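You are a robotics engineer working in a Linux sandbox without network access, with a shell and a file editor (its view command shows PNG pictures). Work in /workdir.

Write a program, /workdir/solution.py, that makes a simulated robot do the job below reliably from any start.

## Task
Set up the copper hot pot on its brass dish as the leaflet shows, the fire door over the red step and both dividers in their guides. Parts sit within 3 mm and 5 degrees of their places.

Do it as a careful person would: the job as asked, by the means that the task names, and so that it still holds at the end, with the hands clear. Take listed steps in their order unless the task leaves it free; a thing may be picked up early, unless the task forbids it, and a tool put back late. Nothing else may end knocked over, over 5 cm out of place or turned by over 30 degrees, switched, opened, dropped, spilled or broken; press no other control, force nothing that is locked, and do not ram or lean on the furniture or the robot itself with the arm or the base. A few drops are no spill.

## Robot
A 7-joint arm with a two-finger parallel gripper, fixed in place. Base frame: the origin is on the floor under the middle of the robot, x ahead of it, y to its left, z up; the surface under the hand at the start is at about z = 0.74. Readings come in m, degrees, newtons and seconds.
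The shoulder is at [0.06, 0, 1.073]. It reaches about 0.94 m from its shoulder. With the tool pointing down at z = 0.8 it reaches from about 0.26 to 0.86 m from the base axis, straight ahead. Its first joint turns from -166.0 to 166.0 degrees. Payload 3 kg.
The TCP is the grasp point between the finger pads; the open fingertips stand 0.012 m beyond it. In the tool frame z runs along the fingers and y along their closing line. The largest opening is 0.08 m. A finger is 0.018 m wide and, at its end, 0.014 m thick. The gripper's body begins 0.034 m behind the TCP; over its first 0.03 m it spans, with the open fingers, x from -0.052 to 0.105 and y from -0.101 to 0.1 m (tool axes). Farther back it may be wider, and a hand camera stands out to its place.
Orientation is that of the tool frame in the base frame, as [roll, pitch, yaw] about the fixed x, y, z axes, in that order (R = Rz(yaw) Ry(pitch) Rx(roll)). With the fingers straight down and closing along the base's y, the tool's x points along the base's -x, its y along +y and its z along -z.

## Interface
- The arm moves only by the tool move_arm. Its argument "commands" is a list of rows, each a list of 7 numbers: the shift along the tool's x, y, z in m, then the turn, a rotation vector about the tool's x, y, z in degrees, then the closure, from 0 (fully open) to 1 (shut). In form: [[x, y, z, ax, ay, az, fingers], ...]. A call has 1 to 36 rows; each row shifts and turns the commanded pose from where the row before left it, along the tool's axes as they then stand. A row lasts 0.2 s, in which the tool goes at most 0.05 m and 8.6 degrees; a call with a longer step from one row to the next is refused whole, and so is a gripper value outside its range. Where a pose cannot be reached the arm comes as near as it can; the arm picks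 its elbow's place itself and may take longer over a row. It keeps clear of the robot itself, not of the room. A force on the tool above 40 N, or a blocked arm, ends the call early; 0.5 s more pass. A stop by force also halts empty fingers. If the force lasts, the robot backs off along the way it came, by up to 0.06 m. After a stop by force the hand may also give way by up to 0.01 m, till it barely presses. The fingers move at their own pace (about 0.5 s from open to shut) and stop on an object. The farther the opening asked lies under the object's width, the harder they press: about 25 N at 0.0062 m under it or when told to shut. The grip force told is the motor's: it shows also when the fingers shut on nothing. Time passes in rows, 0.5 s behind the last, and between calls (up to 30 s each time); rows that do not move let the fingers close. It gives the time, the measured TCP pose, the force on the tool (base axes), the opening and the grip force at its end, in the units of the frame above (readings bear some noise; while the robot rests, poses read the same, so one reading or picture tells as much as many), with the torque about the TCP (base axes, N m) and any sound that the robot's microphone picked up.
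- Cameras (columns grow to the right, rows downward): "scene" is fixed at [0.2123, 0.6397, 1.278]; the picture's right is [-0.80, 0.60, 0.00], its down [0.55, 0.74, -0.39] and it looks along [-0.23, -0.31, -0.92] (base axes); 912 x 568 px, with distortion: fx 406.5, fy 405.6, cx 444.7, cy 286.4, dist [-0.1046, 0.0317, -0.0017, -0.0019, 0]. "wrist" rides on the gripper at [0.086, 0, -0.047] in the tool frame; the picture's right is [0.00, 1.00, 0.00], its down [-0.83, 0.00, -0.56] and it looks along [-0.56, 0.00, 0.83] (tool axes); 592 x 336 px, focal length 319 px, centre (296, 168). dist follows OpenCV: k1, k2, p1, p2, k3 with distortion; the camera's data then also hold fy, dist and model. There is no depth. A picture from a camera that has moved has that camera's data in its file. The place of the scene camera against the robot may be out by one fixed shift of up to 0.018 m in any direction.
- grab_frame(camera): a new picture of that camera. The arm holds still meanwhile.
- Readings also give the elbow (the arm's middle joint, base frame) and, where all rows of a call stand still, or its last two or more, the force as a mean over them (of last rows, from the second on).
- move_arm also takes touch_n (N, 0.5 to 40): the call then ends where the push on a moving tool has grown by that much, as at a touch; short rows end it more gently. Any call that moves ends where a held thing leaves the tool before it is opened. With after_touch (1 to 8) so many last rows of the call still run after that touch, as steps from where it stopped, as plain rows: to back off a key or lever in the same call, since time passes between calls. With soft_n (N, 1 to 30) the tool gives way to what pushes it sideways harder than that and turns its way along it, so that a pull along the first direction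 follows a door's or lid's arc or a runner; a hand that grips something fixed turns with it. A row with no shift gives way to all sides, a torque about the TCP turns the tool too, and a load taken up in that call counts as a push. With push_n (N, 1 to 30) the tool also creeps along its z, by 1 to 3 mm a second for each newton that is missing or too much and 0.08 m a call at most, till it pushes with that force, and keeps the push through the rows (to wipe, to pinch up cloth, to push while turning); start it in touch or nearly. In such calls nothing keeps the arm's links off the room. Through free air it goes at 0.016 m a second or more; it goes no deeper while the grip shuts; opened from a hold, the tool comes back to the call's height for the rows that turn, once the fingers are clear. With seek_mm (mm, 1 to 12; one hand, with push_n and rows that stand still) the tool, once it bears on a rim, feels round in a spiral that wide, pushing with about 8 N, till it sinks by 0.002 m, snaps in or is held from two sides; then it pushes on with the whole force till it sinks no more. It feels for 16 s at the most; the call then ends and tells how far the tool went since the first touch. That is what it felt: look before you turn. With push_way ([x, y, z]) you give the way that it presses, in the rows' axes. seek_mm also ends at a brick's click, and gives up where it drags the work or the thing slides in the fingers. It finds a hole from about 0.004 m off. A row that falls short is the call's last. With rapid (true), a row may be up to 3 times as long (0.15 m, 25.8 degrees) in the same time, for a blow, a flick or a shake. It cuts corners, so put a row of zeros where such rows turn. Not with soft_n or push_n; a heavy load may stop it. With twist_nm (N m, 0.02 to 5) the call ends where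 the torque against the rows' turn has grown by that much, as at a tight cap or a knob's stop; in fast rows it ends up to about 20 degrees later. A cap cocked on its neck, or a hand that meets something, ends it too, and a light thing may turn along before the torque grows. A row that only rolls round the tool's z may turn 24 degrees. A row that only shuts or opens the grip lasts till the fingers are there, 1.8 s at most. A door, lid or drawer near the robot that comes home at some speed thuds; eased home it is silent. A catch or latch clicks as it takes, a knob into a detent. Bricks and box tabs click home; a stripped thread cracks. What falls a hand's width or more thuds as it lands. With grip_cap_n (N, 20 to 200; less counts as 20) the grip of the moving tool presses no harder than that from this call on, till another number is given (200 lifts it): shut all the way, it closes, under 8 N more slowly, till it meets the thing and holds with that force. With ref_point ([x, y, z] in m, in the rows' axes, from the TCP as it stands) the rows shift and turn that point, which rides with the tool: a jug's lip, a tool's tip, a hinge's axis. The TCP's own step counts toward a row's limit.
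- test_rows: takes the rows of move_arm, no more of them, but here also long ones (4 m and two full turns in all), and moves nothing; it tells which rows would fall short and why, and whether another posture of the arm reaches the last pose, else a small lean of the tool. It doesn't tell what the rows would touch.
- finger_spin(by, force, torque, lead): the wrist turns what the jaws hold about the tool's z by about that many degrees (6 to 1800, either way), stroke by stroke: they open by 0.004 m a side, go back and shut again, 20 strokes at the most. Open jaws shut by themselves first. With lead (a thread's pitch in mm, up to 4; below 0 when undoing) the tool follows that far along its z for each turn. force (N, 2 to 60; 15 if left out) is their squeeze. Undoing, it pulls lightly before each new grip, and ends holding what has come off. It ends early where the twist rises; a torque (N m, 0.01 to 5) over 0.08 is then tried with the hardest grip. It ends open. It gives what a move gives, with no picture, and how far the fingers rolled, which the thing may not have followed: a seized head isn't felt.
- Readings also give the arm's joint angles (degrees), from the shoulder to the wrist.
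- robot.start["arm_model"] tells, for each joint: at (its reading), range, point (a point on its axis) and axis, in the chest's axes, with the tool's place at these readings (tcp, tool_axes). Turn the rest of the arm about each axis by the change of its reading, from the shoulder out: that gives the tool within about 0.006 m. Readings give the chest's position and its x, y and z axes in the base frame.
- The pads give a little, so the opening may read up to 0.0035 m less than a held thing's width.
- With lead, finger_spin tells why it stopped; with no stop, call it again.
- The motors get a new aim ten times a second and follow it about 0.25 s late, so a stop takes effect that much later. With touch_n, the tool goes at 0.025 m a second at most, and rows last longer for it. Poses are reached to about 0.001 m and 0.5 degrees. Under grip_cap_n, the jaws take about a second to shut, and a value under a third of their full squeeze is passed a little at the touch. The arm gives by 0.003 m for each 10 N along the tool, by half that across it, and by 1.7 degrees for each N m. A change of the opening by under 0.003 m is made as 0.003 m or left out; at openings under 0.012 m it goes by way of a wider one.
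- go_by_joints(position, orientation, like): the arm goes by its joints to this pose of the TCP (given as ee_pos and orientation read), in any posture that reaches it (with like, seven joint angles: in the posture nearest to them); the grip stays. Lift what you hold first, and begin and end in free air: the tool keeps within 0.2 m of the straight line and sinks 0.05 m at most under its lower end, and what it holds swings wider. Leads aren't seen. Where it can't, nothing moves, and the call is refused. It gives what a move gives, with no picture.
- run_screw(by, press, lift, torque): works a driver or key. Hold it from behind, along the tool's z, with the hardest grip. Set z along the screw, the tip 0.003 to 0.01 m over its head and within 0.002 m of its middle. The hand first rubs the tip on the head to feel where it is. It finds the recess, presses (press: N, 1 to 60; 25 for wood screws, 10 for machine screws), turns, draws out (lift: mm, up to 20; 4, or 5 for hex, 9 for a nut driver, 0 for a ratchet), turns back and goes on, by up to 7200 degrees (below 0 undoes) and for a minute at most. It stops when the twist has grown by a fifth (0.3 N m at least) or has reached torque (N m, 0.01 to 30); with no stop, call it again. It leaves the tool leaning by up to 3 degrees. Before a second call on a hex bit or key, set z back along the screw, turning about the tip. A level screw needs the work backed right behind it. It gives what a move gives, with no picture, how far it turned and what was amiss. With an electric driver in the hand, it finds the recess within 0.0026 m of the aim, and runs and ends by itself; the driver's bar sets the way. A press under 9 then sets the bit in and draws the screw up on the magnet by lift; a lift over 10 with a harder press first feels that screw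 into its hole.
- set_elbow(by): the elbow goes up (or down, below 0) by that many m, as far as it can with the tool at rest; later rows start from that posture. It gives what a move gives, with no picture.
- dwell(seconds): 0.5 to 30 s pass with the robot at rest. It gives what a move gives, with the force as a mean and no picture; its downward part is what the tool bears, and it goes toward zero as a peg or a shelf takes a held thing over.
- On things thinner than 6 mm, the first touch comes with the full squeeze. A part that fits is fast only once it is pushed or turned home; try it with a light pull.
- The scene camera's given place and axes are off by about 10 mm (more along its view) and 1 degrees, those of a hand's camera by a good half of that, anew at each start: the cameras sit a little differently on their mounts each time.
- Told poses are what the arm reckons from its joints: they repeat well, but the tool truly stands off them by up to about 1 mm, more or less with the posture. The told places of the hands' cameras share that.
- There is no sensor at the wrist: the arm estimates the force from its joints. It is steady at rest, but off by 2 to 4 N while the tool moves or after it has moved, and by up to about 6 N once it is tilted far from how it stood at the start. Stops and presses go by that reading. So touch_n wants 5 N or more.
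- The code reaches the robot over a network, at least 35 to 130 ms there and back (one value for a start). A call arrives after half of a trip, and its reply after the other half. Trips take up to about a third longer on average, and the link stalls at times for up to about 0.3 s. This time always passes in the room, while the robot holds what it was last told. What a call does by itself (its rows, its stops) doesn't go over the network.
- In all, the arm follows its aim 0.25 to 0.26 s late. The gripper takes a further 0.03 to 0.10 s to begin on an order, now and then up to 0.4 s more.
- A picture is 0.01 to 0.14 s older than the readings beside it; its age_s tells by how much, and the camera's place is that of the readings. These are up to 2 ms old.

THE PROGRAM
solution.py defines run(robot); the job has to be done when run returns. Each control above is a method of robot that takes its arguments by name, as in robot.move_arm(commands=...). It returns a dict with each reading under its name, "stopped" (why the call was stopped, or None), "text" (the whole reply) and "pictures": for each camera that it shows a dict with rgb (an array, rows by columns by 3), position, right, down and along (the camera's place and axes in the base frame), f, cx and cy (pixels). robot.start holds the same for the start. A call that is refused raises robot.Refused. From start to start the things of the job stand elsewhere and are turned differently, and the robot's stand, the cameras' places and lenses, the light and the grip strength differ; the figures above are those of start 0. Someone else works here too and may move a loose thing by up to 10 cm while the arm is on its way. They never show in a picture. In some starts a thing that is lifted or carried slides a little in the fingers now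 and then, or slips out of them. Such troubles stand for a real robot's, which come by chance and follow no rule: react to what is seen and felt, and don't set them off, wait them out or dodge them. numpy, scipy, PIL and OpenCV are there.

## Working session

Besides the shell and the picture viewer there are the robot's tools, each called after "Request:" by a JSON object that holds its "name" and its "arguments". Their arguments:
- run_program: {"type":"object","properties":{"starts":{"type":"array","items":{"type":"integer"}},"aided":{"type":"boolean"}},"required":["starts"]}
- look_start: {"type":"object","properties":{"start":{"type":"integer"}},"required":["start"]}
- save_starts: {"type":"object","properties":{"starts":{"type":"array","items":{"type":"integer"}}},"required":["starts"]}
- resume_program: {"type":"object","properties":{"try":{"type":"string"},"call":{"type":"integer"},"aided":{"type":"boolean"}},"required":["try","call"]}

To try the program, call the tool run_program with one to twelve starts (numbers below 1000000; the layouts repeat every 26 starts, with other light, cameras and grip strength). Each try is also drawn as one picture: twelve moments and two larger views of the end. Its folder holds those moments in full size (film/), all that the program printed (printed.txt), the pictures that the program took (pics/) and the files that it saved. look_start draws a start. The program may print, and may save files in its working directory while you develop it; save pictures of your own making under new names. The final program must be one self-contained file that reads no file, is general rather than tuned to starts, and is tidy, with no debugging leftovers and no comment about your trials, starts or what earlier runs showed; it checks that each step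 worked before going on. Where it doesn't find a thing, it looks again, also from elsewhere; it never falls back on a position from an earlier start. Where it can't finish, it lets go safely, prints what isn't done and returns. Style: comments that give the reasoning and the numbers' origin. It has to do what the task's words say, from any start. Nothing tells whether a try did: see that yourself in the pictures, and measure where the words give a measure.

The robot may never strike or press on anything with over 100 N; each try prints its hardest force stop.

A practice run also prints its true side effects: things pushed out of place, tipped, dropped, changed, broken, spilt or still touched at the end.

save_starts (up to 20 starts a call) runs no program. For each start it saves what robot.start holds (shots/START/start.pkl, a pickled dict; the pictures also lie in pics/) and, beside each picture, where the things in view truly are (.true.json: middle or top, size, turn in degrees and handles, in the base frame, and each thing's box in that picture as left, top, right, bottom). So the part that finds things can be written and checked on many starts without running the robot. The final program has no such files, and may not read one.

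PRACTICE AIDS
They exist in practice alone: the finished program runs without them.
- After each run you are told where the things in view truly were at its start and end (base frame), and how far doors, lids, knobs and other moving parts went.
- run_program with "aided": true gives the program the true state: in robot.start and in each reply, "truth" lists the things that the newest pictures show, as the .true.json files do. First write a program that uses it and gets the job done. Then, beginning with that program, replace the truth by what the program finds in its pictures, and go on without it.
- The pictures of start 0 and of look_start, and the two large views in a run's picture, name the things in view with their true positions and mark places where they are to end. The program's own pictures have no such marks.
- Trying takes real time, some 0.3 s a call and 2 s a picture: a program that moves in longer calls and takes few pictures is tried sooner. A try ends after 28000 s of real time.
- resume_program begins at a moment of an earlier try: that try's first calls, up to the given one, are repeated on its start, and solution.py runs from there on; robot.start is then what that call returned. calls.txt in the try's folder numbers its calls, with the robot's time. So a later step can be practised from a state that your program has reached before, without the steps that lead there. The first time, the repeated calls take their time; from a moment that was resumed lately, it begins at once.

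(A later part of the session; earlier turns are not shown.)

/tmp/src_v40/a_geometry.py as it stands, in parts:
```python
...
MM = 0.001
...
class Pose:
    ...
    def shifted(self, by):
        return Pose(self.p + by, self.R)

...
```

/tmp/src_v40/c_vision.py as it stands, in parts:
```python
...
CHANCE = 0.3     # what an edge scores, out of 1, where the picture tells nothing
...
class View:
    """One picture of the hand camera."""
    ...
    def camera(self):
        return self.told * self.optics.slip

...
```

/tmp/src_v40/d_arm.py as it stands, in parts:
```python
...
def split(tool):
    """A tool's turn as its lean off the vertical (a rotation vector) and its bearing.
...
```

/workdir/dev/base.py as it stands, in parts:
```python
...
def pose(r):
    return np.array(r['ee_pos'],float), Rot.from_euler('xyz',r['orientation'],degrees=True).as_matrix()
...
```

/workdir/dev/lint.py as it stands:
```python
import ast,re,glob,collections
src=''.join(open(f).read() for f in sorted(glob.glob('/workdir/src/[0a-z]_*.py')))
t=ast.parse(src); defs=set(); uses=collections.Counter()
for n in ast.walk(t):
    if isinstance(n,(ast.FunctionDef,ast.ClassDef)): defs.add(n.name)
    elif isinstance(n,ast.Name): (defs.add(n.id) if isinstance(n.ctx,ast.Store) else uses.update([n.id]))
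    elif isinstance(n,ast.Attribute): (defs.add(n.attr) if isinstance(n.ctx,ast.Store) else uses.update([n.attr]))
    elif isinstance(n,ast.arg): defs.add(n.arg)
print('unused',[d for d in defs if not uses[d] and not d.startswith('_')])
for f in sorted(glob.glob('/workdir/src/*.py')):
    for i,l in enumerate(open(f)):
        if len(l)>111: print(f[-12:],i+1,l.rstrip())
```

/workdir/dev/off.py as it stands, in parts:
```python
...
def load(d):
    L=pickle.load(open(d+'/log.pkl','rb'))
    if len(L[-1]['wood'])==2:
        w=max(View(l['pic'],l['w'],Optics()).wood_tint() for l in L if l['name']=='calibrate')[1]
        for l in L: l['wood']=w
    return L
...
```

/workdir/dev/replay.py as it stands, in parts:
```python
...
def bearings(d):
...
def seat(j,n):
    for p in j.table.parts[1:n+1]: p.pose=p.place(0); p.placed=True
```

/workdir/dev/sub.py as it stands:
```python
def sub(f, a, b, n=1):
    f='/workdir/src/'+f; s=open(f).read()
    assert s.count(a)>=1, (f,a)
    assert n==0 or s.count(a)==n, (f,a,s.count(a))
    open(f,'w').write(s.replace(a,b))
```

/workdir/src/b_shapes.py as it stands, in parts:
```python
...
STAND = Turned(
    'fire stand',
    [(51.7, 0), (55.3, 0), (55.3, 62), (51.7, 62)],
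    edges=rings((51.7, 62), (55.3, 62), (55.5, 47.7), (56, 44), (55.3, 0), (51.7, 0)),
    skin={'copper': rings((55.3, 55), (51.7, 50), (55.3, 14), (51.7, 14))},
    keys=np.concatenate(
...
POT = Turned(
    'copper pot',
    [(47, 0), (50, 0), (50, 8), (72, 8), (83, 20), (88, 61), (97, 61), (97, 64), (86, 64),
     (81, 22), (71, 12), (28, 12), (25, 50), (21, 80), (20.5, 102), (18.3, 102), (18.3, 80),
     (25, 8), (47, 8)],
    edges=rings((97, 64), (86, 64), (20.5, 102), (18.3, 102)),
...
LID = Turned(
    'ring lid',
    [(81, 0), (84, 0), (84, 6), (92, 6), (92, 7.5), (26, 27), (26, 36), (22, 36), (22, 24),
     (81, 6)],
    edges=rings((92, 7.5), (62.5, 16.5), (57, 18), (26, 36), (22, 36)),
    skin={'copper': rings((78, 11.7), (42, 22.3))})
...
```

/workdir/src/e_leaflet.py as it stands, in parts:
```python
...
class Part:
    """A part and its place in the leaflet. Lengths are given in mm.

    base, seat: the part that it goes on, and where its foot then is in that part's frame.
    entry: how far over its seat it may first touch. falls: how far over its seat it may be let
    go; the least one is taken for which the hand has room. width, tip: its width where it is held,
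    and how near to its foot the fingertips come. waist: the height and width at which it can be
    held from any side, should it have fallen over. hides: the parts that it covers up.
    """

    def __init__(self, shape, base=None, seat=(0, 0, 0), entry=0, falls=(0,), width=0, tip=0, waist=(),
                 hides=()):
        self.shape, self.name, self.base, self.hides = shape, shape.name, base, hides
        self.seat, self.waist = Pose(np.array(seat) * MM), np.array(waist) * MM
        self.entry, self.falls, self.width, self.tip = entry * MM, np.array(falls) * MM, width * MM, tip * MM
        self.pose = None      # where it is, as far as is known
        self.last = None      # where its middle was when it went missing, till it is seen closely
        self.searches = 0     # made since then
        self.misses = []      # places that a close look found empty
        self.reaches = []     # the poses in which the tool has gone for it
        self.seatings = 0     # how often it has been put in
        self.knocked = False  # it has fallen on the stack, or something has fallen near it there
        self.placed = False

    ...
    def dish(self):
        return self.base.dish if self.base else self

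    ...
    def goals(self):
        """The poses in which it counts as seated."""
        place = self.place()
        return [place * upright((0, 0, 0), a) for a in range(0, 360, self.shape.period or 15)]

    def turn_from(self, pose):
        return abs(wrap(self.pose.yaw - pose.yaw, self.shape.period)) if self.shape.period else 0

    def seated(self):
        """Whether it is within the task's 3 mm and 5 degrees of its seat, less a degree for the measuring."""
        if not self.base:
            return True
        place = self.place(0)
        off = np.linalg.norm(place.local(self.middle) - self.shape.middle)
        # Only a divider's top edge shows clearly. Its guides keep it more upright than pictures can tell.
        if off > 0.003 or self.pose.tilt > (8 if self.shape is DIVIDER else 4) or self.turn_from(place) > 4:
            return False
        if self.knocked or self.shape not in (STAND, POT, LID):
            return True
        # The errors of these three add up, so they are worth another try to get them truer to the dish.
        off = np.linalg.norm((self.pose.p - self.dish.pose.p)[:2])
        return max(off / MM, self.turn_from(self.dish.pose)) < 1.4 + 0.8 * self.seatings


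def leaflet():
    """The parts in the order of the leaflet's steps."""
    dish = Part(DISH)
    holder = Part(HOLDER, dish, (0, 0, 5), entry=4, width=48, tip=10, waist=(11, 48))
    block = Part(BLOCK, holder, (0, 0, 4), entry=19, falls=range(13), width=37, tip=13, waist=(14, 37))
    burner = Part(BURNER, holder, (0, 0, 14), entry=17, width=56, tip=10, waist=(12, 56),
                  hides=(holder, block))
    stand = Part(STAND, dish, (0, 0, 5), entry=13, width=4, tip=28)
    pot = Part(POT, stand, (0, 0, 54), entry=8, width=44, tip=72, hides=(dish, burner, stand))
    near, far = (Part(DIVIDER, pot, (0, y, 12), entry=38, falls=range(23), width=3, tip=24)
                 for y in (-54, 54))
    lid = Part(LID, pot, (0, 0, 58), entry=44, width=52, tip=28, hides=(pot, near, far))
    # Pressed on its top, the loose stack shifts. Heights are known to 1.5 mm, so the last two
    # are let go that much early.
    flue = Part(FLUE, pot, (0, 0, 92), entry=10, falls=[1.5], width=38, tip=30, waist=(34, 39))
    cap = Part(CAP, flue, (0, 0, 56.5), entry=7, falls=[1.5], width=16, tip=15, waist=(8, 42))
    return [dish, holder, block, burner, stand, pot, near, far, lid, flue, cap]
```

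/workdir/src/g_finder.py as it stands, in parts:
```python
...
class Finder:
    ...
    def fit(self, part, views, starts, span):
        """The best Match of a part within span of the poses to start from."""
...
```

```bash
cd /workdir; cat > dev/bias.py <<'E'
import sys,glob,re,numpy as np
np.set_printoptions(precision=2,suppress=True,linewidth=200)
names=['holder','block','burner','stand','pot','lid','flue','cap']; R=[]; re2=[]
for d in sorted(glob.glob('/workdir/runs/0[23]*_start*')):
    if d.split('/')[-1][:3] not in '026 027 028 029 030 031 032': continue
    try: T=open(d+'/full.txt').read().split('\n')
    except: continue
    row={}
    for i,l in enumerate(T):
        if l.startswith(('   off place','NOT SEATED')):
            name=T[i-1][12:25].strip(); n=next((x for x in names if x in name),None)
            v=[float(x) for x in re.findall(r'-?\d+\.\d*',l.split(']')[0])]
            if n and np.hypot(*v[:2])<4: row.setdefault(n,[]).append(np.array(v[:2]))
    if len(row)>=6:
        R.append(row); print(d[-4:],' '.join('%s%s'%(n[:3],''.join('(%.1f %.1f)'%tuple(v) for v in row[n])) for n in names if n in row and n not in('block','cap')))
print('rms',{n:round(np.sqrt(np.mean([(r[n][0]**2).sum() for r in R if n in r])),2) for n in names})
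print('mean',{n:np.mean([r[n][0] for r in R if n in r],axis=0) for n in names})
C=np.zeros((8,8))
for i,a in enumerate(names):
    for k,b in enumerate(names):
        A=np.array([np.r_[r[a][0],r[b][0]] for r in R if a in r and b in r]); C[i,k]=(A[:,:2]*A[:,2:]).sum()/np.sqrt((A[:,:2]**2).sum()*(A[:,2:]**2).sum())
print(C)
for tgt,src in (('stand',['holder','burner']),('pot',['holder','burner','stand']),('lid',['holder','burner','stand','pot']),('flue',['holder','burner','stand','pot','lid'])):
    rows=[r for r in R if all(n in r for n in src+[tgt])]
    X=np.array([np.mean([r[n][0] for n in src],axis=0) for r in rows]).ravel(); Y=np.array([r[tgt][0] for r in rows]).ravel(); g=X@Y/(X@X)
    print(tgt,'gain %.2f'%g,'rms %.2f -> %.2f'%(np.sqrt(2*np.mean(Y**2)),np.sqrt(2*np.mean((Y-g*X)**2))))
E
python3 dev/bias.py
```

```text
1001 hol(-0.2 -0.3) bur(-0.2 0.9) sta(0.6 0.2) pot(-0.8 -0.2) lid(-0.4 -0.2) flu(0.4 0.4)
1002 hol(-0.4 0.2) bur(0.5 0.4) sta(-0.7 1.2) pot(-0.8 0.6) lid(-0.8 0.4) flu(-0.2 -0.2)
1003 hol(-0.7 -0.6) bur(-0.5 -0.2) sta(-0.8 -0.4) pot(0.8 -0.6) lid(0.7 -0.4) flu(-0.4 -0.5)
1004 hol(0.3 -0.0) bur(0.4 0.5) sta(-0.7 -0.9) pot(0.2 0.6) lid(0.9 0.2) flu(0.2 -0.1)
1005 hol(-0.3 -0.4) bur(-0.6 0.3) sta(-0.4 -0.1) pot(-0.0 -0.7) lid(-0.7 -1.4) flu(-0.4 -0.7)
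t205 hol(-0.8 -0.6) bur(0.3 0.2) sta(0.2 -0.3) pot(-0.7 0.5) lid(-0.3 -2.4) flu(-0.0 -0.4)
t206 hol(-0.5 0.0) bur(0.1 -0.6) sta(0.8 -1.1) pot(0.3 -0.3) lid(-1.2 0.1)(-1.1 0.2)
1007 hol(1.0 -0.4) bur(-0.0 0.8) sta(0.3 -0.8) pot(0.8 -0.6) lid(0.1 0.2) flu(0.6 -0.4)
1008 hol(-0.2 0.2) bur(0.3 0.4) sta(-0.9 -0.2) pot(0.9 0.1) lid(0.2 -0.3) flu(-0.4 0.0)
1009 hol(-0.7 -0.7)(-0.4 -0.1) bur(0.1 -0.2) sta(0.0 0.1) pot(-0.6 0.7) lid(-0.3 1.0) flu(-0.2 0.7)
1010 hol(0.1 0.0) bur(0.1 -0.1) sta(-0.0 -1.1) pot(-0.3 -0.9) lid(-2.0 -1.3) flu(0.1 0.0)
1011 hol(-0.5 -0.1) bur(-0.3 0.1) sta(-0.0 0.7) pot(0.6 -0.5) lid(-0.5 -1.7) flu(0.2 0.5)
1012 hol(-0.1 -0.5) bur(-0.1 -0.1) sta(-0.3 -0.2) pot(-0.1 0.5) lid(-0.2 -0.7) flu(-0.9 -0.2)
1013 hol(0.1 -0.8) bur(-0.2 0.2) sta(-0.4 0.0) pot(-0.1 0.1) lid(0.0 0.5) flu(-0.2 -0.2)
1014 hol(-0.2 -0.6) bur(0.5 0.2) sta(0.9 0.4) pot(0.3 0.5) lid(0.6 -0.8) flu(0.3 -0.3)
t210 hol(0.1 -0.2) bur(0.4 -0.5) sta(-0.1 -0.2) pot(-0.4 0.6) lid(0.1 0.2) flu(-0.0 0.3)
t212 hol(-0.6 0.6) bur(0.6 -0.1)(-0.4 -0.6) sta(0.7 -0.5) pot(0.8 0.1)(-0.1 0.2)(-0.6 0.1) lid(1.0 -1.8)(1.1 -1.8) flu(1.3 -0.4)
t213 hol(0.1 0.5) bur(-0.3 0.2)(-0.4 0.2) sta(0.7 -0.1)(0.6 -0.1) pot(-0.5 0.6) lid(0.5 0.3)
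t214 hol(0.9 0.1) bur(-0.0 0.9)(0.0 1.1) sta(0.9 -1.2)(0.8 -1.4) pot(-0.7 0.7) lid(2.3 -2.0)(1.2 -1.3) flu(0.3 -0.3)
1021 hol(-0.4 -0.6) bur(-0.1 1.1) sta(0.6 0.2) pot(0.1 1.0) lid(-0.2 0.4) flu(-0.1 0.7)
1022 hol(0.0 0.7) bur(0.0 1.6) sta(0.8 0.6) pot(-0.0 1.2) lid(0.6 1.7)(0.9 -2.4)(-0.1 -0.0) flu(0.7 0.0)
1023 hol(0.8 0.5) bur(0.1 0.4) sta(1.2 0.3) pot(-0.0 0.2) lid(0.3 0.8) flu(0.8 -0.6)
1024 hol(0.1 -0.4) bur(0.5 0.8) sta(0.4 1.2) pot(-0.0 0.9) lid(0.1 0.6) flu(0.6 0.2)
1025 hol(-0.4 -0.5) bur(-0.1 -0.3) sta(-1.0 0.3) pot(-0.9 -0.4) lid(-0.3 -0.4) flu(0.4 0.1)
1026 hol(-0.3 -0.2) bur(0.7 -0.5) sta(0.2 1.0)(-0.0 -0.3) pot(0.7 0.6) lid(0.2 0.6) flu(0.6 1.5)
1027 hol(-0.2 0.2) bur(-0.3 0.2) sta(1.0 -0.6) pot(-0.6 0.5) lid(-0.3 -0.0) flu(0.2 0.0)
1028 hol(0.2 -0.3) bur(-0.0 0.1) sta(0.2 -0.7) pot(0.3 0.6) lid(0.4 -0.6) flu(0.5 -0.3)
1029 hol(-0.2 0.0) bur(0.5 0.6) sta(0.1 0.9) pot(0.6 0.8) lid(0.4 -0.5) flu(0.5 0.8)
1030 hol(0.7 -0.7) bur(0.4 0.9) sta(-0.1 -1.3) pot(0.2 0.5) lid(0.6 0.2) flu(1.1 -0.0)
1031 hol(1.0 -0.9) bur(-0.1 0.4) sta(0.2 0.1) pot(-0.3 0.0)(-0.1 0.7) lid(-0.3 -1.6) flu(-0.0 0.3)
1048 hol(0.6 0.4) bur(0.3 1.2) sta(1.0 -0.4) pot(0.4 0.6) lid(-0.2 1.7)(-0.3 1.9)
rms {'holder': np.float64(0.69), 'block': np.float64(1.41), 'burner': np.float64(0.7), 'stand': np.float64(0.93), 'pot': np.float64(0.81), 'lid': np.float64(1.27), 'flue': np.float64(0.71), 'cap': np.float64(0.75)}
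mean {'holder': array([-0.02, -0.17]), 'block': array([-0.25,  0.18]), 'burner': array([0.1 , 0.32]), 'stand': array([ 0.17, -0.09]), 'pot': array([0.01, 0.27]), 'lid': array([ 0.04, -0.23]), 'flue': array([0.21, 0.03]), 'cap': array([0.03, 0.43])}
[[ 1.    0.32 -0.02  0.15 -0.    0.29  0.06 -0.01]
 [ 0.32  1.    0.24 -0.02  0.04 -0.11 -0.01  0.21]
 [-0.02  0.24  1.    0.04  0.41  0.14  0.17  0.39]
 [ 0.15 -0.02  0.04  1.    0.09  0.23  0.49  0.2 ]
 [-0.    0.04  0.41  0.09  1.    0.23  0.25  0.22]
 [ 0.29 -0.11  0.14  0.23  0.23  1.    0.29  0.06]
 [ 0.06 -0.01  0.17  0.49  0.25  0.29  1.    0.34]
 [-0.01  0.21  0.39  0.2   0.22  0.06  0.34  1.  ]]
stand gain 0.26 rms 0.93 -> 0.92
pot gain 0.44 rms 0.81 -> 0.78
lid gain 1.07 rms 1.27 -> 1.18
flue gain 0.64 rms 0.71 -> 0.63
```

```bash
cd /workdir; cat > /tmp/e3.py <<'E'
exec(open('/workdir/dev/sub.py').read())
sub('e_leaflet.py','''    held from any side, should it have fallen over. hides: the parts that it covers up.
''','''    held from any side, should it have fallen over. hides: the parts that it covers up. true:
    how near to the dish's axis it should come, where more parts build on it.
''')
sub('e_leaflet.py','''                 hides=()):
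        self.shape, self.name, self.base, self.hides = shape, shape.name, base, hides
''','''                 hides=(), true=0):
        self.shape, self.name, self.base, self.hides, self.true = shape, shape.name, base, hides, true * MM
''')
sub('e_leaflet.py','''        """The poses in which it counts as seated."""
        place = self.place()
''','''        """The poses in which to put it down on its seat."""
        place = self.place()
        miss = self.pose.p - place.p
        if self.seatings and np.linalg.norm(miss) < 0.003:
            # It is only being set truer. The arm's errors partly repeat, so aim against half of the last one.
            place = place.shifted(-miss * [0.5, 0.5, 0])
''')
sub('e_leaflet.py','''        if self.knocked or self.shape not in (STAND, POT, LID):
            return True
        # The errors of these three add up, so they are worth another try to get them truer to the dish.
        off = np.linalg.norm((self.pose.p - self.dish.pose.p)[:2])
        return max(off / MM, self.turn_from(self.dish.pose)) < 1.4 + 0.8 * self.seatings
''','''        if self.knocked or not self.true:
            return True
        # Errors add up along the stack, so it is worth another try to get it truer to the dish.
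        # The demand eases with each try.
        off, ease = np.linalg.norm((self.pose.p - self.dish.pose.p)[:2]), 0.7 * (self.seatings - 1)
        return off < self.true + ease * MM and self.turn_from(self.dish.pose) < 2.2 + ease
''')
sub('e_leaflet.py','entry=13, width=4, tip=28)','entry=13, width=4, tip=28, true=1.4)')
sub('e_leaflet.py','hides=(dish, burner, stand))','hides=(dish, burner, stand), true=1.8)')
sub('e_leaflet.py','hides=(pot, near, far))','hides=(pot, near, far), true=2.1)')
E
python3 /tmp/e3.py; python3 dev/lint.py; python3 dev/inner.py 040 1046 1047 1049 1050 1051 1052 1053 1054
```

```text
unused []
```

View /tmp/a.png

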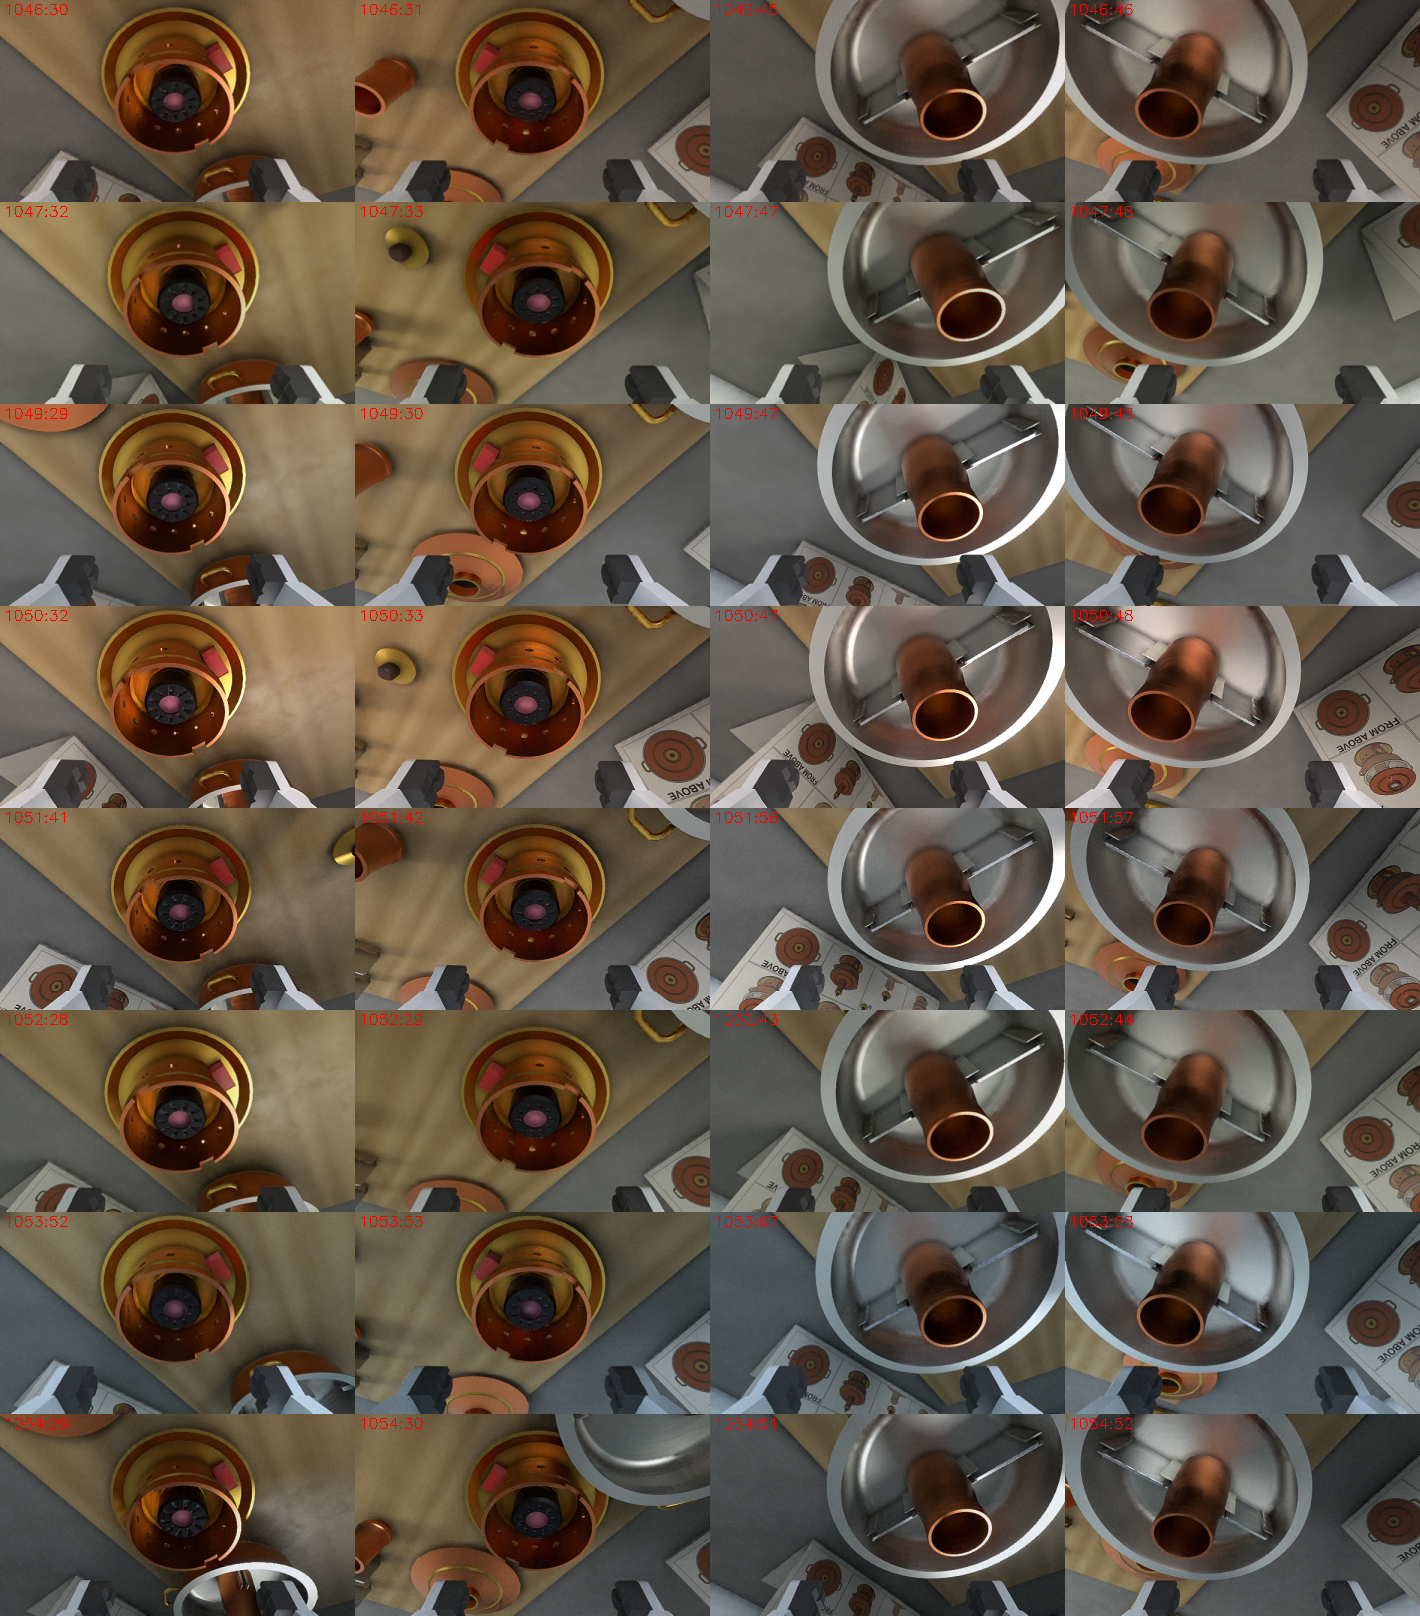

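```bash
cd /workdir; cat > /tmp/reg.py <<'E'
exec(open('/workdir/dev/replay.py').read())
for d in sorted(os.path.basename(x) for x in glob.glob('/workdir/runs/040_*')+glob.glob('/workdir/runs/038_*'))[int(sys.argv[1])::2]:
    j,P=bearings(d); T=j.table; o=d
    # the three overview pictures follow the five of the calibration
    best=None
    for k0 in (7,8,9,10):
        vs=[View(P[k],.08,j.optics) for k in range(k0,k0+3)]
        if all(v.camera.p[2]>1.08 for v in vs): break
    for rack in T.racks:
        p=T.parts[6]; keep=[q.pose for q in T.parts[6:8]]; T.parts[6].pose=T.parts[7].pose=None
        m=j.finder.fit(p,vs,[rack],.015); o+='  k%d w%.0f e%.2f c%.2f %s off %.1f'%(k0,m.score*(m.edges-CHANCE),m.edges,m.colour,m.believable,1000*np.linalg.norm(m.pose.p-rack.p))
        T.parts[6].pose,T.parts[7].pose=keep
    print(o,flush=True)
E
python3 /tmp/reg.py 0 > /tmp/o1.txt 2>&1 & python3 /tmp/reg.py 1 > /tmp/o2.txt 2>&1; wait; sort /tmp/o1.txt /tmp/o2.txt
```

```text
038_start1036  k7 w44 e0.80 c1.00 True off 3.0  k7 w38 e0.79 c1.00 True off 3.2
038_start1037  k9 w39 e0.77 c1.00 True off 2.5  k9 w30 e0.78 c1.00 True off 2.7
038_start1038  k8 w37 e0.76 c1.00 True off 2.1  k8 w26 e0.78 c1.00 True off 1.7
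038_start1039  k7 w41 e0.78 c0.98 True off 3.1  k7 w37 e0.82 c1.00 True off 3.3
038_start1040  k7 w34 e0.74 c1.00 True off 2.0  k7 w36 e0.77 c1.00 True off 2.7
038_start1041  k8 w27 e0.67 c1.00 True off 2.8  k8 w20 e0.72 c0.99 True off 3.5
038_start1042  k7 w39 e0.77 c1.00 True off 2.8  k7 w42 e0.80 c0.99 True off 4.0
038_start1043  k7 w22 e0.64 c1.00 True off 2.3  k7 w20 e0.66 c1.00 True off 5.6
040_start1044  k7 w23 e0.66 c1.00 True off 1.8  k7 w19 e0.68 c1.00 True off 2.3
040_start1045  k7 w35 e0.74 c1.00 True off 2.3  k7 w27 e0.78 c1.00 True off 2.2
040_start1046  k9 w28 e0.69 c1.00 True off 2.3  k9 w25 e0.72 c1.00 True off 2.7
040_start1047  k9 w26 e0.68 c0.99 True off 3.5  k9 w29 e0.74 c0.99 True off 6.7
040_start1049  k8 w37 e0.76 c1.00 True off 1.9  k8 w21 e0.72 c1.00 True off 3.9
040_start1050  k8 w42 e0.79 c1.00 True off 1.8  k8 w30 e0.81 c1.00 True off 1.6
040_start1051  k7 w38 e0.76 c0.99 True off 2.5  k7 w46 e0.81 c1.00 True off 3.1
040_start1052  k7 w29 e0.70 c0.99 True off 3.6  k7 w23 e0.68 c1.00 True off 3.0
040_start1053  k7 w37 e0.76 c0.99 True off 2.0  k7 w24 e0.73 c1.00 True off 2.5
040_start1054  k8 w29 e0.69 c1.00 True off 2.2  k8 w36 e0.75 c1.00 True off 2.4
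brass dish: it has been moved
```

```bash
cd /workdir; cat src/0_doc.py; sed -n 1,22p src/a_geometry.py; dev/build.sh final; grep -n -i -E "truth|pickle|debug|TODO|trial|open\(" solution.py; awk 'length>112' solution.py | wc -l; rm -rf /tmp/src_v49; cp -r src /tmp/src_v49
```

```text
"""Set up the copper hot pot on its brass dish, in the order of the leaflet.

Each part is known by its shape. The hand camera, calibrated on the dish, finds it by laying
that shape's edges over pictures from two sides. The hand then takes it with a grip that has
room at both ends of the way, lowers it by touch into its seat and lets go. Two more pictures
tell whether it sits right; if it does not, or has been moved or dropped, it is found and taken
again. Lengths are in m and angles in degrees, unless a comment says otherwise.
"""

import collections
import contextlib
import functools
import itertools

import cv2
import numpy as np
from scipy.spatial.transform import Rotation

MM = 0.001
UP = np.array([0.0, 0.0, 1.0])


# ---------------------------------------------------------------- geometry

def turn(axis, degrees):
    """The rotation matrix for a turn about a unit axis."""
    return Rotation.from_rotvec(np.asarray(axis, float) * np.radians(degrees)).as_matrix()


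def unit(v):
    return v / (np.linalg.norm(v, axis=-1, keepdims=True) + 1e-12)
2109 solution.py
0
```

Request:
{"name": "run_program", "arguments": {"starts": [1055,1056,1057,1058,1059,1060,1061,1062,1063,1064]}}

```text
start 1055: the program ran to its end; ended at 506 s after 212 calls; force stops 0; side effects: none; picture: runs/049_start1055/film.png
truly, at the start (base frame, m): fuel holder middle [0.325, 0.518, 0.763], turned -111.0 degrees; fuel block middle [0.475, 0.303, 0.766], turned 134.0 degrees; burner ring middle [0.431, 0.392, 0.765], turned -49.0 degrees; fire stand middle [0.167, 0.578, 0.78], turned -62.0 degrees; copper pot middle [0.404, 0.644, 0.803], turned -45.0 degrees; broth divider middle [0.602, 0.189, 0.774], turned -45.0 degrees; broth divider middle [0.659, 0.133, 0.774], turned -45.0 degrees; ring lid middle [0.742, 0.259, 0.77], turned -53.0 degrees; flue pipe middle [0.329, 0.407, 0.783], turned -114.0 degrees; damper cap middle [0.519, 0.172, 0.757], turned 168.0 degrees
truly, at the end (base frame, m): fire stand middle [0.553, 0.466, 0.788], turned -44.0 degrees; copper pot middle [0.553, 0.465, 0.862], turned -44.0 degrees; ring lid middle [0.554, 0.465, 0.887], turned -37.0 degrees; flue pipe middle [0.554, 0.465, 0.934], turned -129.0 degrees; damper cap middle [0.553, 0.465, 0.973], turned -176.0 degrees; brass dish middle [0.553, 0.465, 0.76], turned -45.0 degrees; bamboo board middle [0.521, 0.433, 0.752], turned -45.0 degrees
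The hot pot is set up.

start 1056: the program ran to its end; ended at 496 s after 212 calls; force stops 0; side effects: none; picture: runs/049_start1056/film.png
truly, at the start (base frame, m): fuel holder middle [0.245, 0.603, 0.763], turned 43.0 degrees; fuel block middle [0.319, 0.369, 0.759], turned 79.0 degrees; burner ring middle [0.302, 0.524, 0.765], turned 125.0 degrees; fire stand middle [0.123, 0.662, 0.783], turned 103.0 degrees; copper pot middle [0.333, 0.715, 0.803], turned -45.0 degrees; broth divider middle [0.532, 0.26, 0.774], turned -45.0 degrees; broth divider middle [0.588, 0.204, 0.774], turned -45.0 degrees; ring lid middle [0.682, 0.404, 0.77], turned -108.0 degrees; flue pipe middle [0.513, 0.297, 0.783], turned 47.0 degrees; damper cap middle [0.421, 0.366, 0.766], turned 8.0 degrees; bamboo board middle [0.45, 0.504, 0.752], turned -45.0 degrees; brass dish middle [0.482, 0.536, 0.76], turned -45.0 degrees
truly, at the end (base frame, m): fire stand middle [0.482, 0.536, 0.788], turned -45.0 degrees; copper pot middle [0.482, 0.536, 0.862], turned -44.0 degrees; ring lid middle [0.482, 0.536, 0.887], turned -92.0 degrees; flue pipe middle [0.482, 0.535, 0.934], turned 62.0 degrees; damper cap middle [0.482, 0.536, 0.973], turned 23.0 degrees; brass dish middle [0.482, 0.536, 0.76], turned -45.0 degrees; bamboo board middle [0.45, 0.504, 0.752], turned -45.0 degrees
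The hot pot is set up.

start 1057: the program ran to its end; ended at 565 s after 244 calls; force stops 0; side effects: none; picture: runs/049_start1057/film.png
truly, at the start (base frame, m): fuel holder middle [0.012, 0.505, 0.763], turned 0.0 degrees; fuel block middle [0.09, 0.505, 0.766], turned 0.0 degrees; burner ring middle [0.2, 0.448, 0.763], turned -95.0 degrees; fire stand middle [-0.119, 0.494, 0.783], turned -44.0 degrees; copper pot middle [-0.02, 0.691, 0.803], turned 0.0 degrees; broth divider middle [0.442, 0.51, 0.774], turned 0.0 degrees; broth divider middle [0.522, 0.51, 0.774], turned 0.0 degrees; ring lid middle [0.456, 0.731, 0.77], turned 73.0 degrees; flue pipe middle [0.378, 0.468, 0.783], turned 172.0 degrees; damper cap middle [0.288, 0.484, 0.766], turned 37.0 degrees
truly, at the end (base frame, m): copper pot middle [0.212, 0.67, 0.862], turned 0.0 degrees; ring lid middle [0.212, 0.669, 0.887], turned 88.0 degrees; flue pipe middle [0.212, 0.67, 0.934], turned -172.0 degrees; damper cap middle [0.211, 0.67, 0.973], turned 38.0 degrees; brass dish middle [0.212, 0.67, 0.76], turned 0.0 degrees; bamboo board middle [0.212, 0.625, 0.752], turned 0.0 degrees; hot pot leaflet middle [0.004, 0.966, 0.873], turned 13.0 degrees
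The hot pot is set up.

start 1058: the program ran to its end; ended at 6 s after 7 calls; force stops 0; side effects: none; picture: runs/049_start1058/film.png
truly, at the start (base frame, m): fuel holder middle [0.06, 0.627, 0.763], turned -62.0 degrees; fuel block middle [0.05, 0.541, 0.76], turned 176.0 degrees; burner ring middle [0.173, 0.56, 0.765], turned -153.0 degrees; fire stand middle [-0.096, 0.617, 0.783], turned 0.0 degrees; copper pot middle [-0.02, 0.791, 0.803], turned 0.0 degrees; broth divider middle [0.442, 0.61, 0.774], turned 0.0 degrees; ring lid middle [0.474, 0.771, 0.77], turned 73.0 degrees; flue pipe middle [0.389, 0.609, 0.783], turned -138.0 degrees; damper cap middle [0.284, 0.629, 0.766], turned 97.0 degrees
truly, at the end (base frame, m): fuel holder middle [0.06, 0.627, 0.763], turned -62.0 degrees; fuel block middle [0.05, 0.541, 0.76], turned 176.0 degrees; burner ring middle [0.173, 0.56, 0.765], turned -153.0 degrees; fire stand middle [-0.096, 0.617, 0.783], turned 0.0 degrees; copper pot middle [-0.02, 0.791, 0.803], turned 0.0 degrees; broth divider middle [0.442, 0.61, 0.774], turned 0.0 degrees; ring lid middle [0.474, 0.771, 0.77], turned 73.0 degrees; flue pipe middle [0.389, 0.609, 0.783], turned -138.0 degrees; damper cap middle [0.284, 0.629, 0.766], turned 97.0 degrees
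brass dish: a move was stopped: stopped in row 2: the arm was blocked (arm near the robot's body); the commanded pose is now the measured one
brass dish: a move was stopped: stopped in row 1: the arm was blocked (arm near the robot's body); the commanded pose is now the measured one
brass dish: a move was stopped: stopped in row 1: the arm was blocked (arm near the robot's body); the commanded pose is now the measured one
Not done. Not in place: brass dish, fuel holder, fuel block, burner ring, fire stand, copper pot, broth divider, broth divider, ring lid, flue pipe, damper cap

start 1059: the program ran to its end; ended at 1318 s after 507 calls; force stops 0; side effects: none; picture: runs/049_start1059/film.png
truly, at the start (base frame, m): fuel holder middle [0.104, 0.663, 0.763], turned -50.0 degrees; fuel block middle [0.246, 0.544, 0.766], turned 137.0 degrees; burner ring middle [0.301, 0.511, 0.765], turned -127.0 degrees; fire stand middle [-0.004, 0.756, 0.778], turned -150.0 degrees; copper pot middle [0.262, 0.786, 0.803], turned -45.0 degrees; broth divider middle [0.461, 0.331, 0.774], turned -45.0 degrees; broth divider middle [0.518, 0.274, 0.774], turned -45.0 degrees; ring lid middle [0.677, 0.448, 0.77], turned -44.0 degrees; flue pipe middle [0.489, 0.47, 0.783], turned -13.0 degrees; damper cap middle [0.265, 0.427, 0.759], turned -169.0 degrees
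truly, at the end (base frame, m): copper pot middle [0.412, 0.607, 0.862], turned -50.0 degrees; ring lid middle [0.412, 0.607, 0.887], turned -19.0 degrees; flue pipe middle [0.412, 0.607, 0.934], turned -33.0 degrees; damper cap middle [0.413, 0.607, 0.973], turned -156.0 degrees; brass dish middle [0.412, 0.607, 0.76], turned -45.0 degrees; bamboo board middle [0.38, 0.575, 0.752], turned -45.0 degrees; hot pot leaflet middle [0.531, 0.948, 0.873], turned -26.0 degrees
fuel holder: it slipped out of the fingers
burner ring: it slipped out of the fingers
fire stand: it slipped out of the fingers
broth divider: it slipped out of the fingers
The hot pot is set up.

start 1060: the program ran to its end; ended at 573 s after 247 calls; force stops 0; side effects: none; picture: runs/049_start1060/film.png
truly, at the start (base frame, m): fuel holder middle [0.214, 0.532, 0.763], turned 50.0 degrees; fuel block middle [0.279, 0.506, 0.766], turned -45.0 degrees; burner ring middle [0.337, 0.448, 0.765], turned -45.0 degrees; fire stand middle [0.127, 0.634, 0.783], turned 175.0 degrees; copper pot middle [0.32, 0.726, 0.803], turned -53.0 degrees; broth divider middle [0.532, 0.26, 0.774], turned -45.0 degrees; broth divider middle [0.588, 0.204, 0.774], turned -45.0 degrees; ring lid middle [0.712, 0.387, 0.77], turned -9.0 degrees; flue pipe middle [0.464, 0.356, 0.783], turned -125.0 degrees; damper cap middle [0.383, 0.346, 0.766], turned -136.0 degrees
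truly, at the end (base frame, m): fire stand middle [0.482, 0.536, 0.788], turned -46.0 degrees; copper pot middle [0.481, 0.537, 0.862], turned -46.0 degrees; ring lid middle [0.481, 0.537, 0.887], turned 21.0 degrees; flue pipe middle [0.482, 0.537, 0.934], turned -111.0 degrees; damper cap middle [0.481, 0.537, 0.973], turned -136.0 degrees; brass dish middle [0.482, 0.536, 0.76], turned -45.0 degrees; bamboo board middle [0.45, 0.504, 0.752], turned -45.0 degrees; hot pot leaflet middle [0.548, 0.876, 0.873], turned -50.0 degrees
The hot pot is set up.

start 1061: the program ran to its end; ended at 546 s after 231 calls; force stops 0; side effects: none; picture: runs/049_start1061/film.png
truly, at the start (base frame, m): fuel holder middle [0.124, 0.511, 0.763], turned 170.0 degrees; fuel block middle [0.131, 0.415, 0.754], turned -39.0 degrees; burner ring middle [0.216, 0.451, 0.765], turned -17.0 degrees; fire stand middle [-0.021, 0.647, 0.783], turned -59.0 degrees; copper pot middle [0.17, 0.723, 0.803], turned 141.0 degrees; broth divider middle [0.39, 0.26, 0.774], turned -45.0 degrees; broth divider middle [0.447, 0.204, 0.774], turned -45.0 degrees; ring lid middle [0.528, 0.425, 0.77], turned 55.0 degrees; flue pipe middle [0.283, 0.399, 0.783], turned 68.0 degrees; damper cap middle [0.374, 0.174, 0.759], turned -36.0 degrees; yellow t-shirt middle [0.797, 0.286, 0.752], its own corners (two of the hem, then the upper outer ends) [[0.659, 0.248, 0.742], [0.666, 0.259, 0.752], [0.788, 0.262, 0.756], [0.802, 0.254, 0.745]], the middle of its top edge [0.779, 0.166, 0.749], 25% lying open
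truly, at the end (base frame, m): copper pot middle [0.34, 0.536, 0.862], turned 133.0 degrees; ring lid middle [0.341, 0.536, 0.887], turned 84.0 degrees; flue pipe middle [0.34, 0.536, 0.934], turned 66.0 degrees; damper cap middle [0.34, 0.537, 0.973], turned 13.0 degrees; bamboo board middle [0.309, 0.504, 0.752], turned -45.0 degrees; hot pot leaflet middle [0.449, 0.888, 0.873], turned -40.0 degrees
The hot pot is set up.

start 1062: the program ran to its end; ended at 589 s after 248 calls; force stops 0; side effects: none; picture: runs/049_start1062/film.png
truly, at the start (base frame, m): fuel holder middle [0.375, 0.301, 0.763], turned -73.0 degrees; fuel block middle [0.289, 0.315, 0.754], turned 114.0 degrees; burner ring middle [0.479, 0.235, 0.765], turned -45.0 degrees; fire stand middle [0.234, 0.474, 0.78], turned 149.0 degrees; copper pot middle [0.448, 0.526, 0.803], turned -41.0 degrees; broth divider middle [0.673, 0.048, 0.774], turned -45.0 degrees; broth divider middle [0.73, -0.008, 0.774], turned -45.0 degrees; ring lid middle [0.832, 0.148, 0.77], turned -150.0 degrees; flue pipe middle [0.586, 0.069, 0.783], turned -56.0 degrees; damper cap middle [0.585, 0.166, 0.766], turned 116.0 degrees
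truly, at the end (base frame, m): fire stand middle [0.625, 0.324, 0.788], turned -44.0 degrees; copper pot middle [0.624, 0.323, 0.862], turned -44.0 degrees; ring lid middle [0.623, 0.323, 0.887], turned -137.0 degrees; flue pipe middle [0.625, 0.323, 0.934], turned -40.0 degrees; damper cap middle [0.626, 0.322, 0.973], turned 117.0 degrees; brass dish middle [0.624, 0.324, 0.76], turned -45.0 degrees; bamboo board middle [0.592, 0.292, 0.752], turned -45.0 degrees; hot pot leaflet middle [0.693, 0.628, 0.873], turned -43.0 degrees
The hot pot is set up.

start 1063: the program ran to its end; ended at 500 s after 218 calls; force stops 0; side effects: none; picture: runs/049_start1063/film.png
truly, at the start (base frame, m): fuel holder middle [0.112, 0.505, 0.763], turned 0.0 degrees; fuel block middle [0.19, 0.505, 0.766], turned 0.0 degrees; burner ring middle [0.29, 0.535, 0.765], turned 90.0 degrees; fire stand middle [-0.008, 0.488, 0.783], turned -57.0 degrees; copper pot middle [0.08, 0.691, 0.803], turned 0.0 degrees; broth divider middle [0.542, 0.51, 0.774], turned 0.0 degrees; broth divider middle [0.622, 0.51, 0.774], turned 0.0 degrees; ring lid middle [0.583, 0.65, 0.77], turned -87.0 degrees; flue pipe middle [0.428, 0.48, 0.783], turned -10.0 degrees; damper cap middle [0.257, 0.438, 0.757], turned -176.0 degrees
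truly, at the end (base frame, m): copper pot middle [0.312, 0.67, 0.862], turned 0.0 degrees; ring lid middle [0.312, 0.669, 0.887], turned -72.0 degrees; flue pipe middle [0.313, 0.671, 0.934], turned 6.0 degrees; damper cap middle [0.312, 0.672, 0.973], turned -155.0 degrees; brass dish middle [0.312, 0.67, 0.76], turned 0.0 degrees; bamboo board middle [0.312, 0.625, 0.752], turned 0.0 degrees; hot pot leaflet middle [0.089, 0.966, 0.873], turned -12.0 degrees
The hot pot is set up.

start 1064: the program ran to its end; ended at 1013 s after 345 calls; force stops 0; side effects: hp damper on the floor; picture: runs/049_start1064/film.png
truly, at the start (base frame, m): fuel holder middle [0.366, 0.349, 0.763], turned -45.0 degrees; fuel block middle [0.421, 0.293, 0.766], turned -45.0 degrees; burner ring middle [0.474, 0.253, 0.765], turned 38.0 degrees; fire stand middle [0.298, 0.433, 0.783], turned -45.0 degrees; copper pot middle [0.414, 0.572, 0.803], turned -51.0 degrees; broth divider middle [0.673, 0.048, 0.774], turned -45.0 degrees; broth divider middle [0.73, -0.008, 0.774], turned -45.0 degrees; ring lid middle [0.902, 0.157, 0.769], turned -45.0 degrees; flue pipe middle [0.686, 0.181, 0.783], turned 3.0 degrees; damper cap middle [0.537, 0.186, 0.766], turned -86.0 degrees
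truly, at the end (base frame, m): fire stand middle [0.624, 0.324, 0.788], turned -45.0 degrees; copper pot middle [0.623, 0.324, 0.862], turned -45.0 degrees; ring lid middle [0.623, 0.324, 0.887], turned 9.0 degrees; flue pipe middle [0.623, 0.323, 0.934], turned -82.0 degrees; damper cap middle [0.068, -0.82, 0.014], turned -102.0 degrees; yellow t-shirt middle [1.08, 0.074, 0.752], its own corners (two of the hem, then the upper outer ends) [[0.942, 0.036, 0.742], [0.948, 0.047, 0.752], [1.071, 0.05, 0.756], [1.085, 0.042, 0.745]], the middle of its top edge [1.062, -0.046, 0.749], 25% lying open
flue pipe: it does not go in
damper cap: it slipped out of the fingers
damper cap: its pictures do not agree
damper cap: its pictures do not agree
Not done. Not in place: damper cap
```

```bash
cd /workdir; cat runs/049_start1058/calls.txt; ls runs/049_start1058/pics runs/049_start1058/film; python3 - <<'E'
import json,glob
for f in sorted(glob.glob('/workdir/runs/049_start1058/pics/*wrist.json')): print(f[-14:],{k:v for k,v in json.load(open(f)).items() if k in('position','along','right')})
E
```

```text
1 0.9 s move_arm
2 2.2 s move_arm
3 3.0 s move_arm
4 3.8 s move_arm
5 4.6 s move_arm
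6 5.4 s move_arm
7 6.2 s move_arm
runs/049_start1058/film:
00_0s.png
01_0s.png
02_0s.png
03_5s.png
04_5s.png
05_5s.png
06_5s.png
07_5s.png
08_5s.png
09_6s.png
10_6s.png
11_6s.png

runs/049_start1058/pics:
000_scene.json
000_scene.png
000_wrist.json
000_wrist.png
000_wrist.json {'position': [-0.2657, 0.451, 1.1034], 'right': [0.0006, 1.0, -0.0007], 'along': [0.562, -0.0009, -0.8271]}
```

View /workdir/runs/049_start1058/film.png

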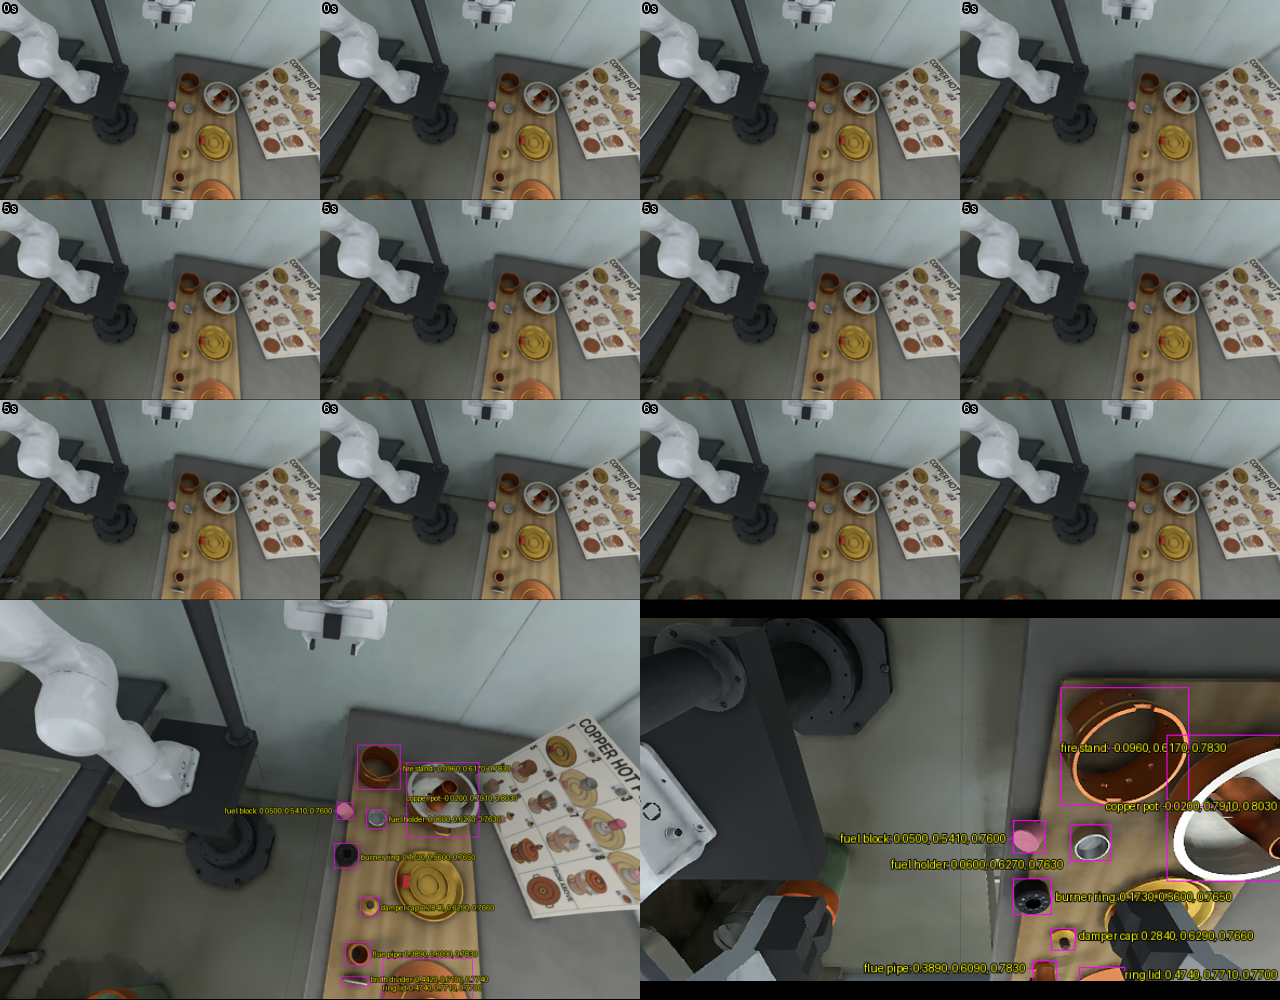

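Request:
{"name": "save_starts", "arguments": {"starts": [1058]}}

```text
shots/1058: start.pkl, pics/000_scene.true.json, pics/000_wrist.true.json
```

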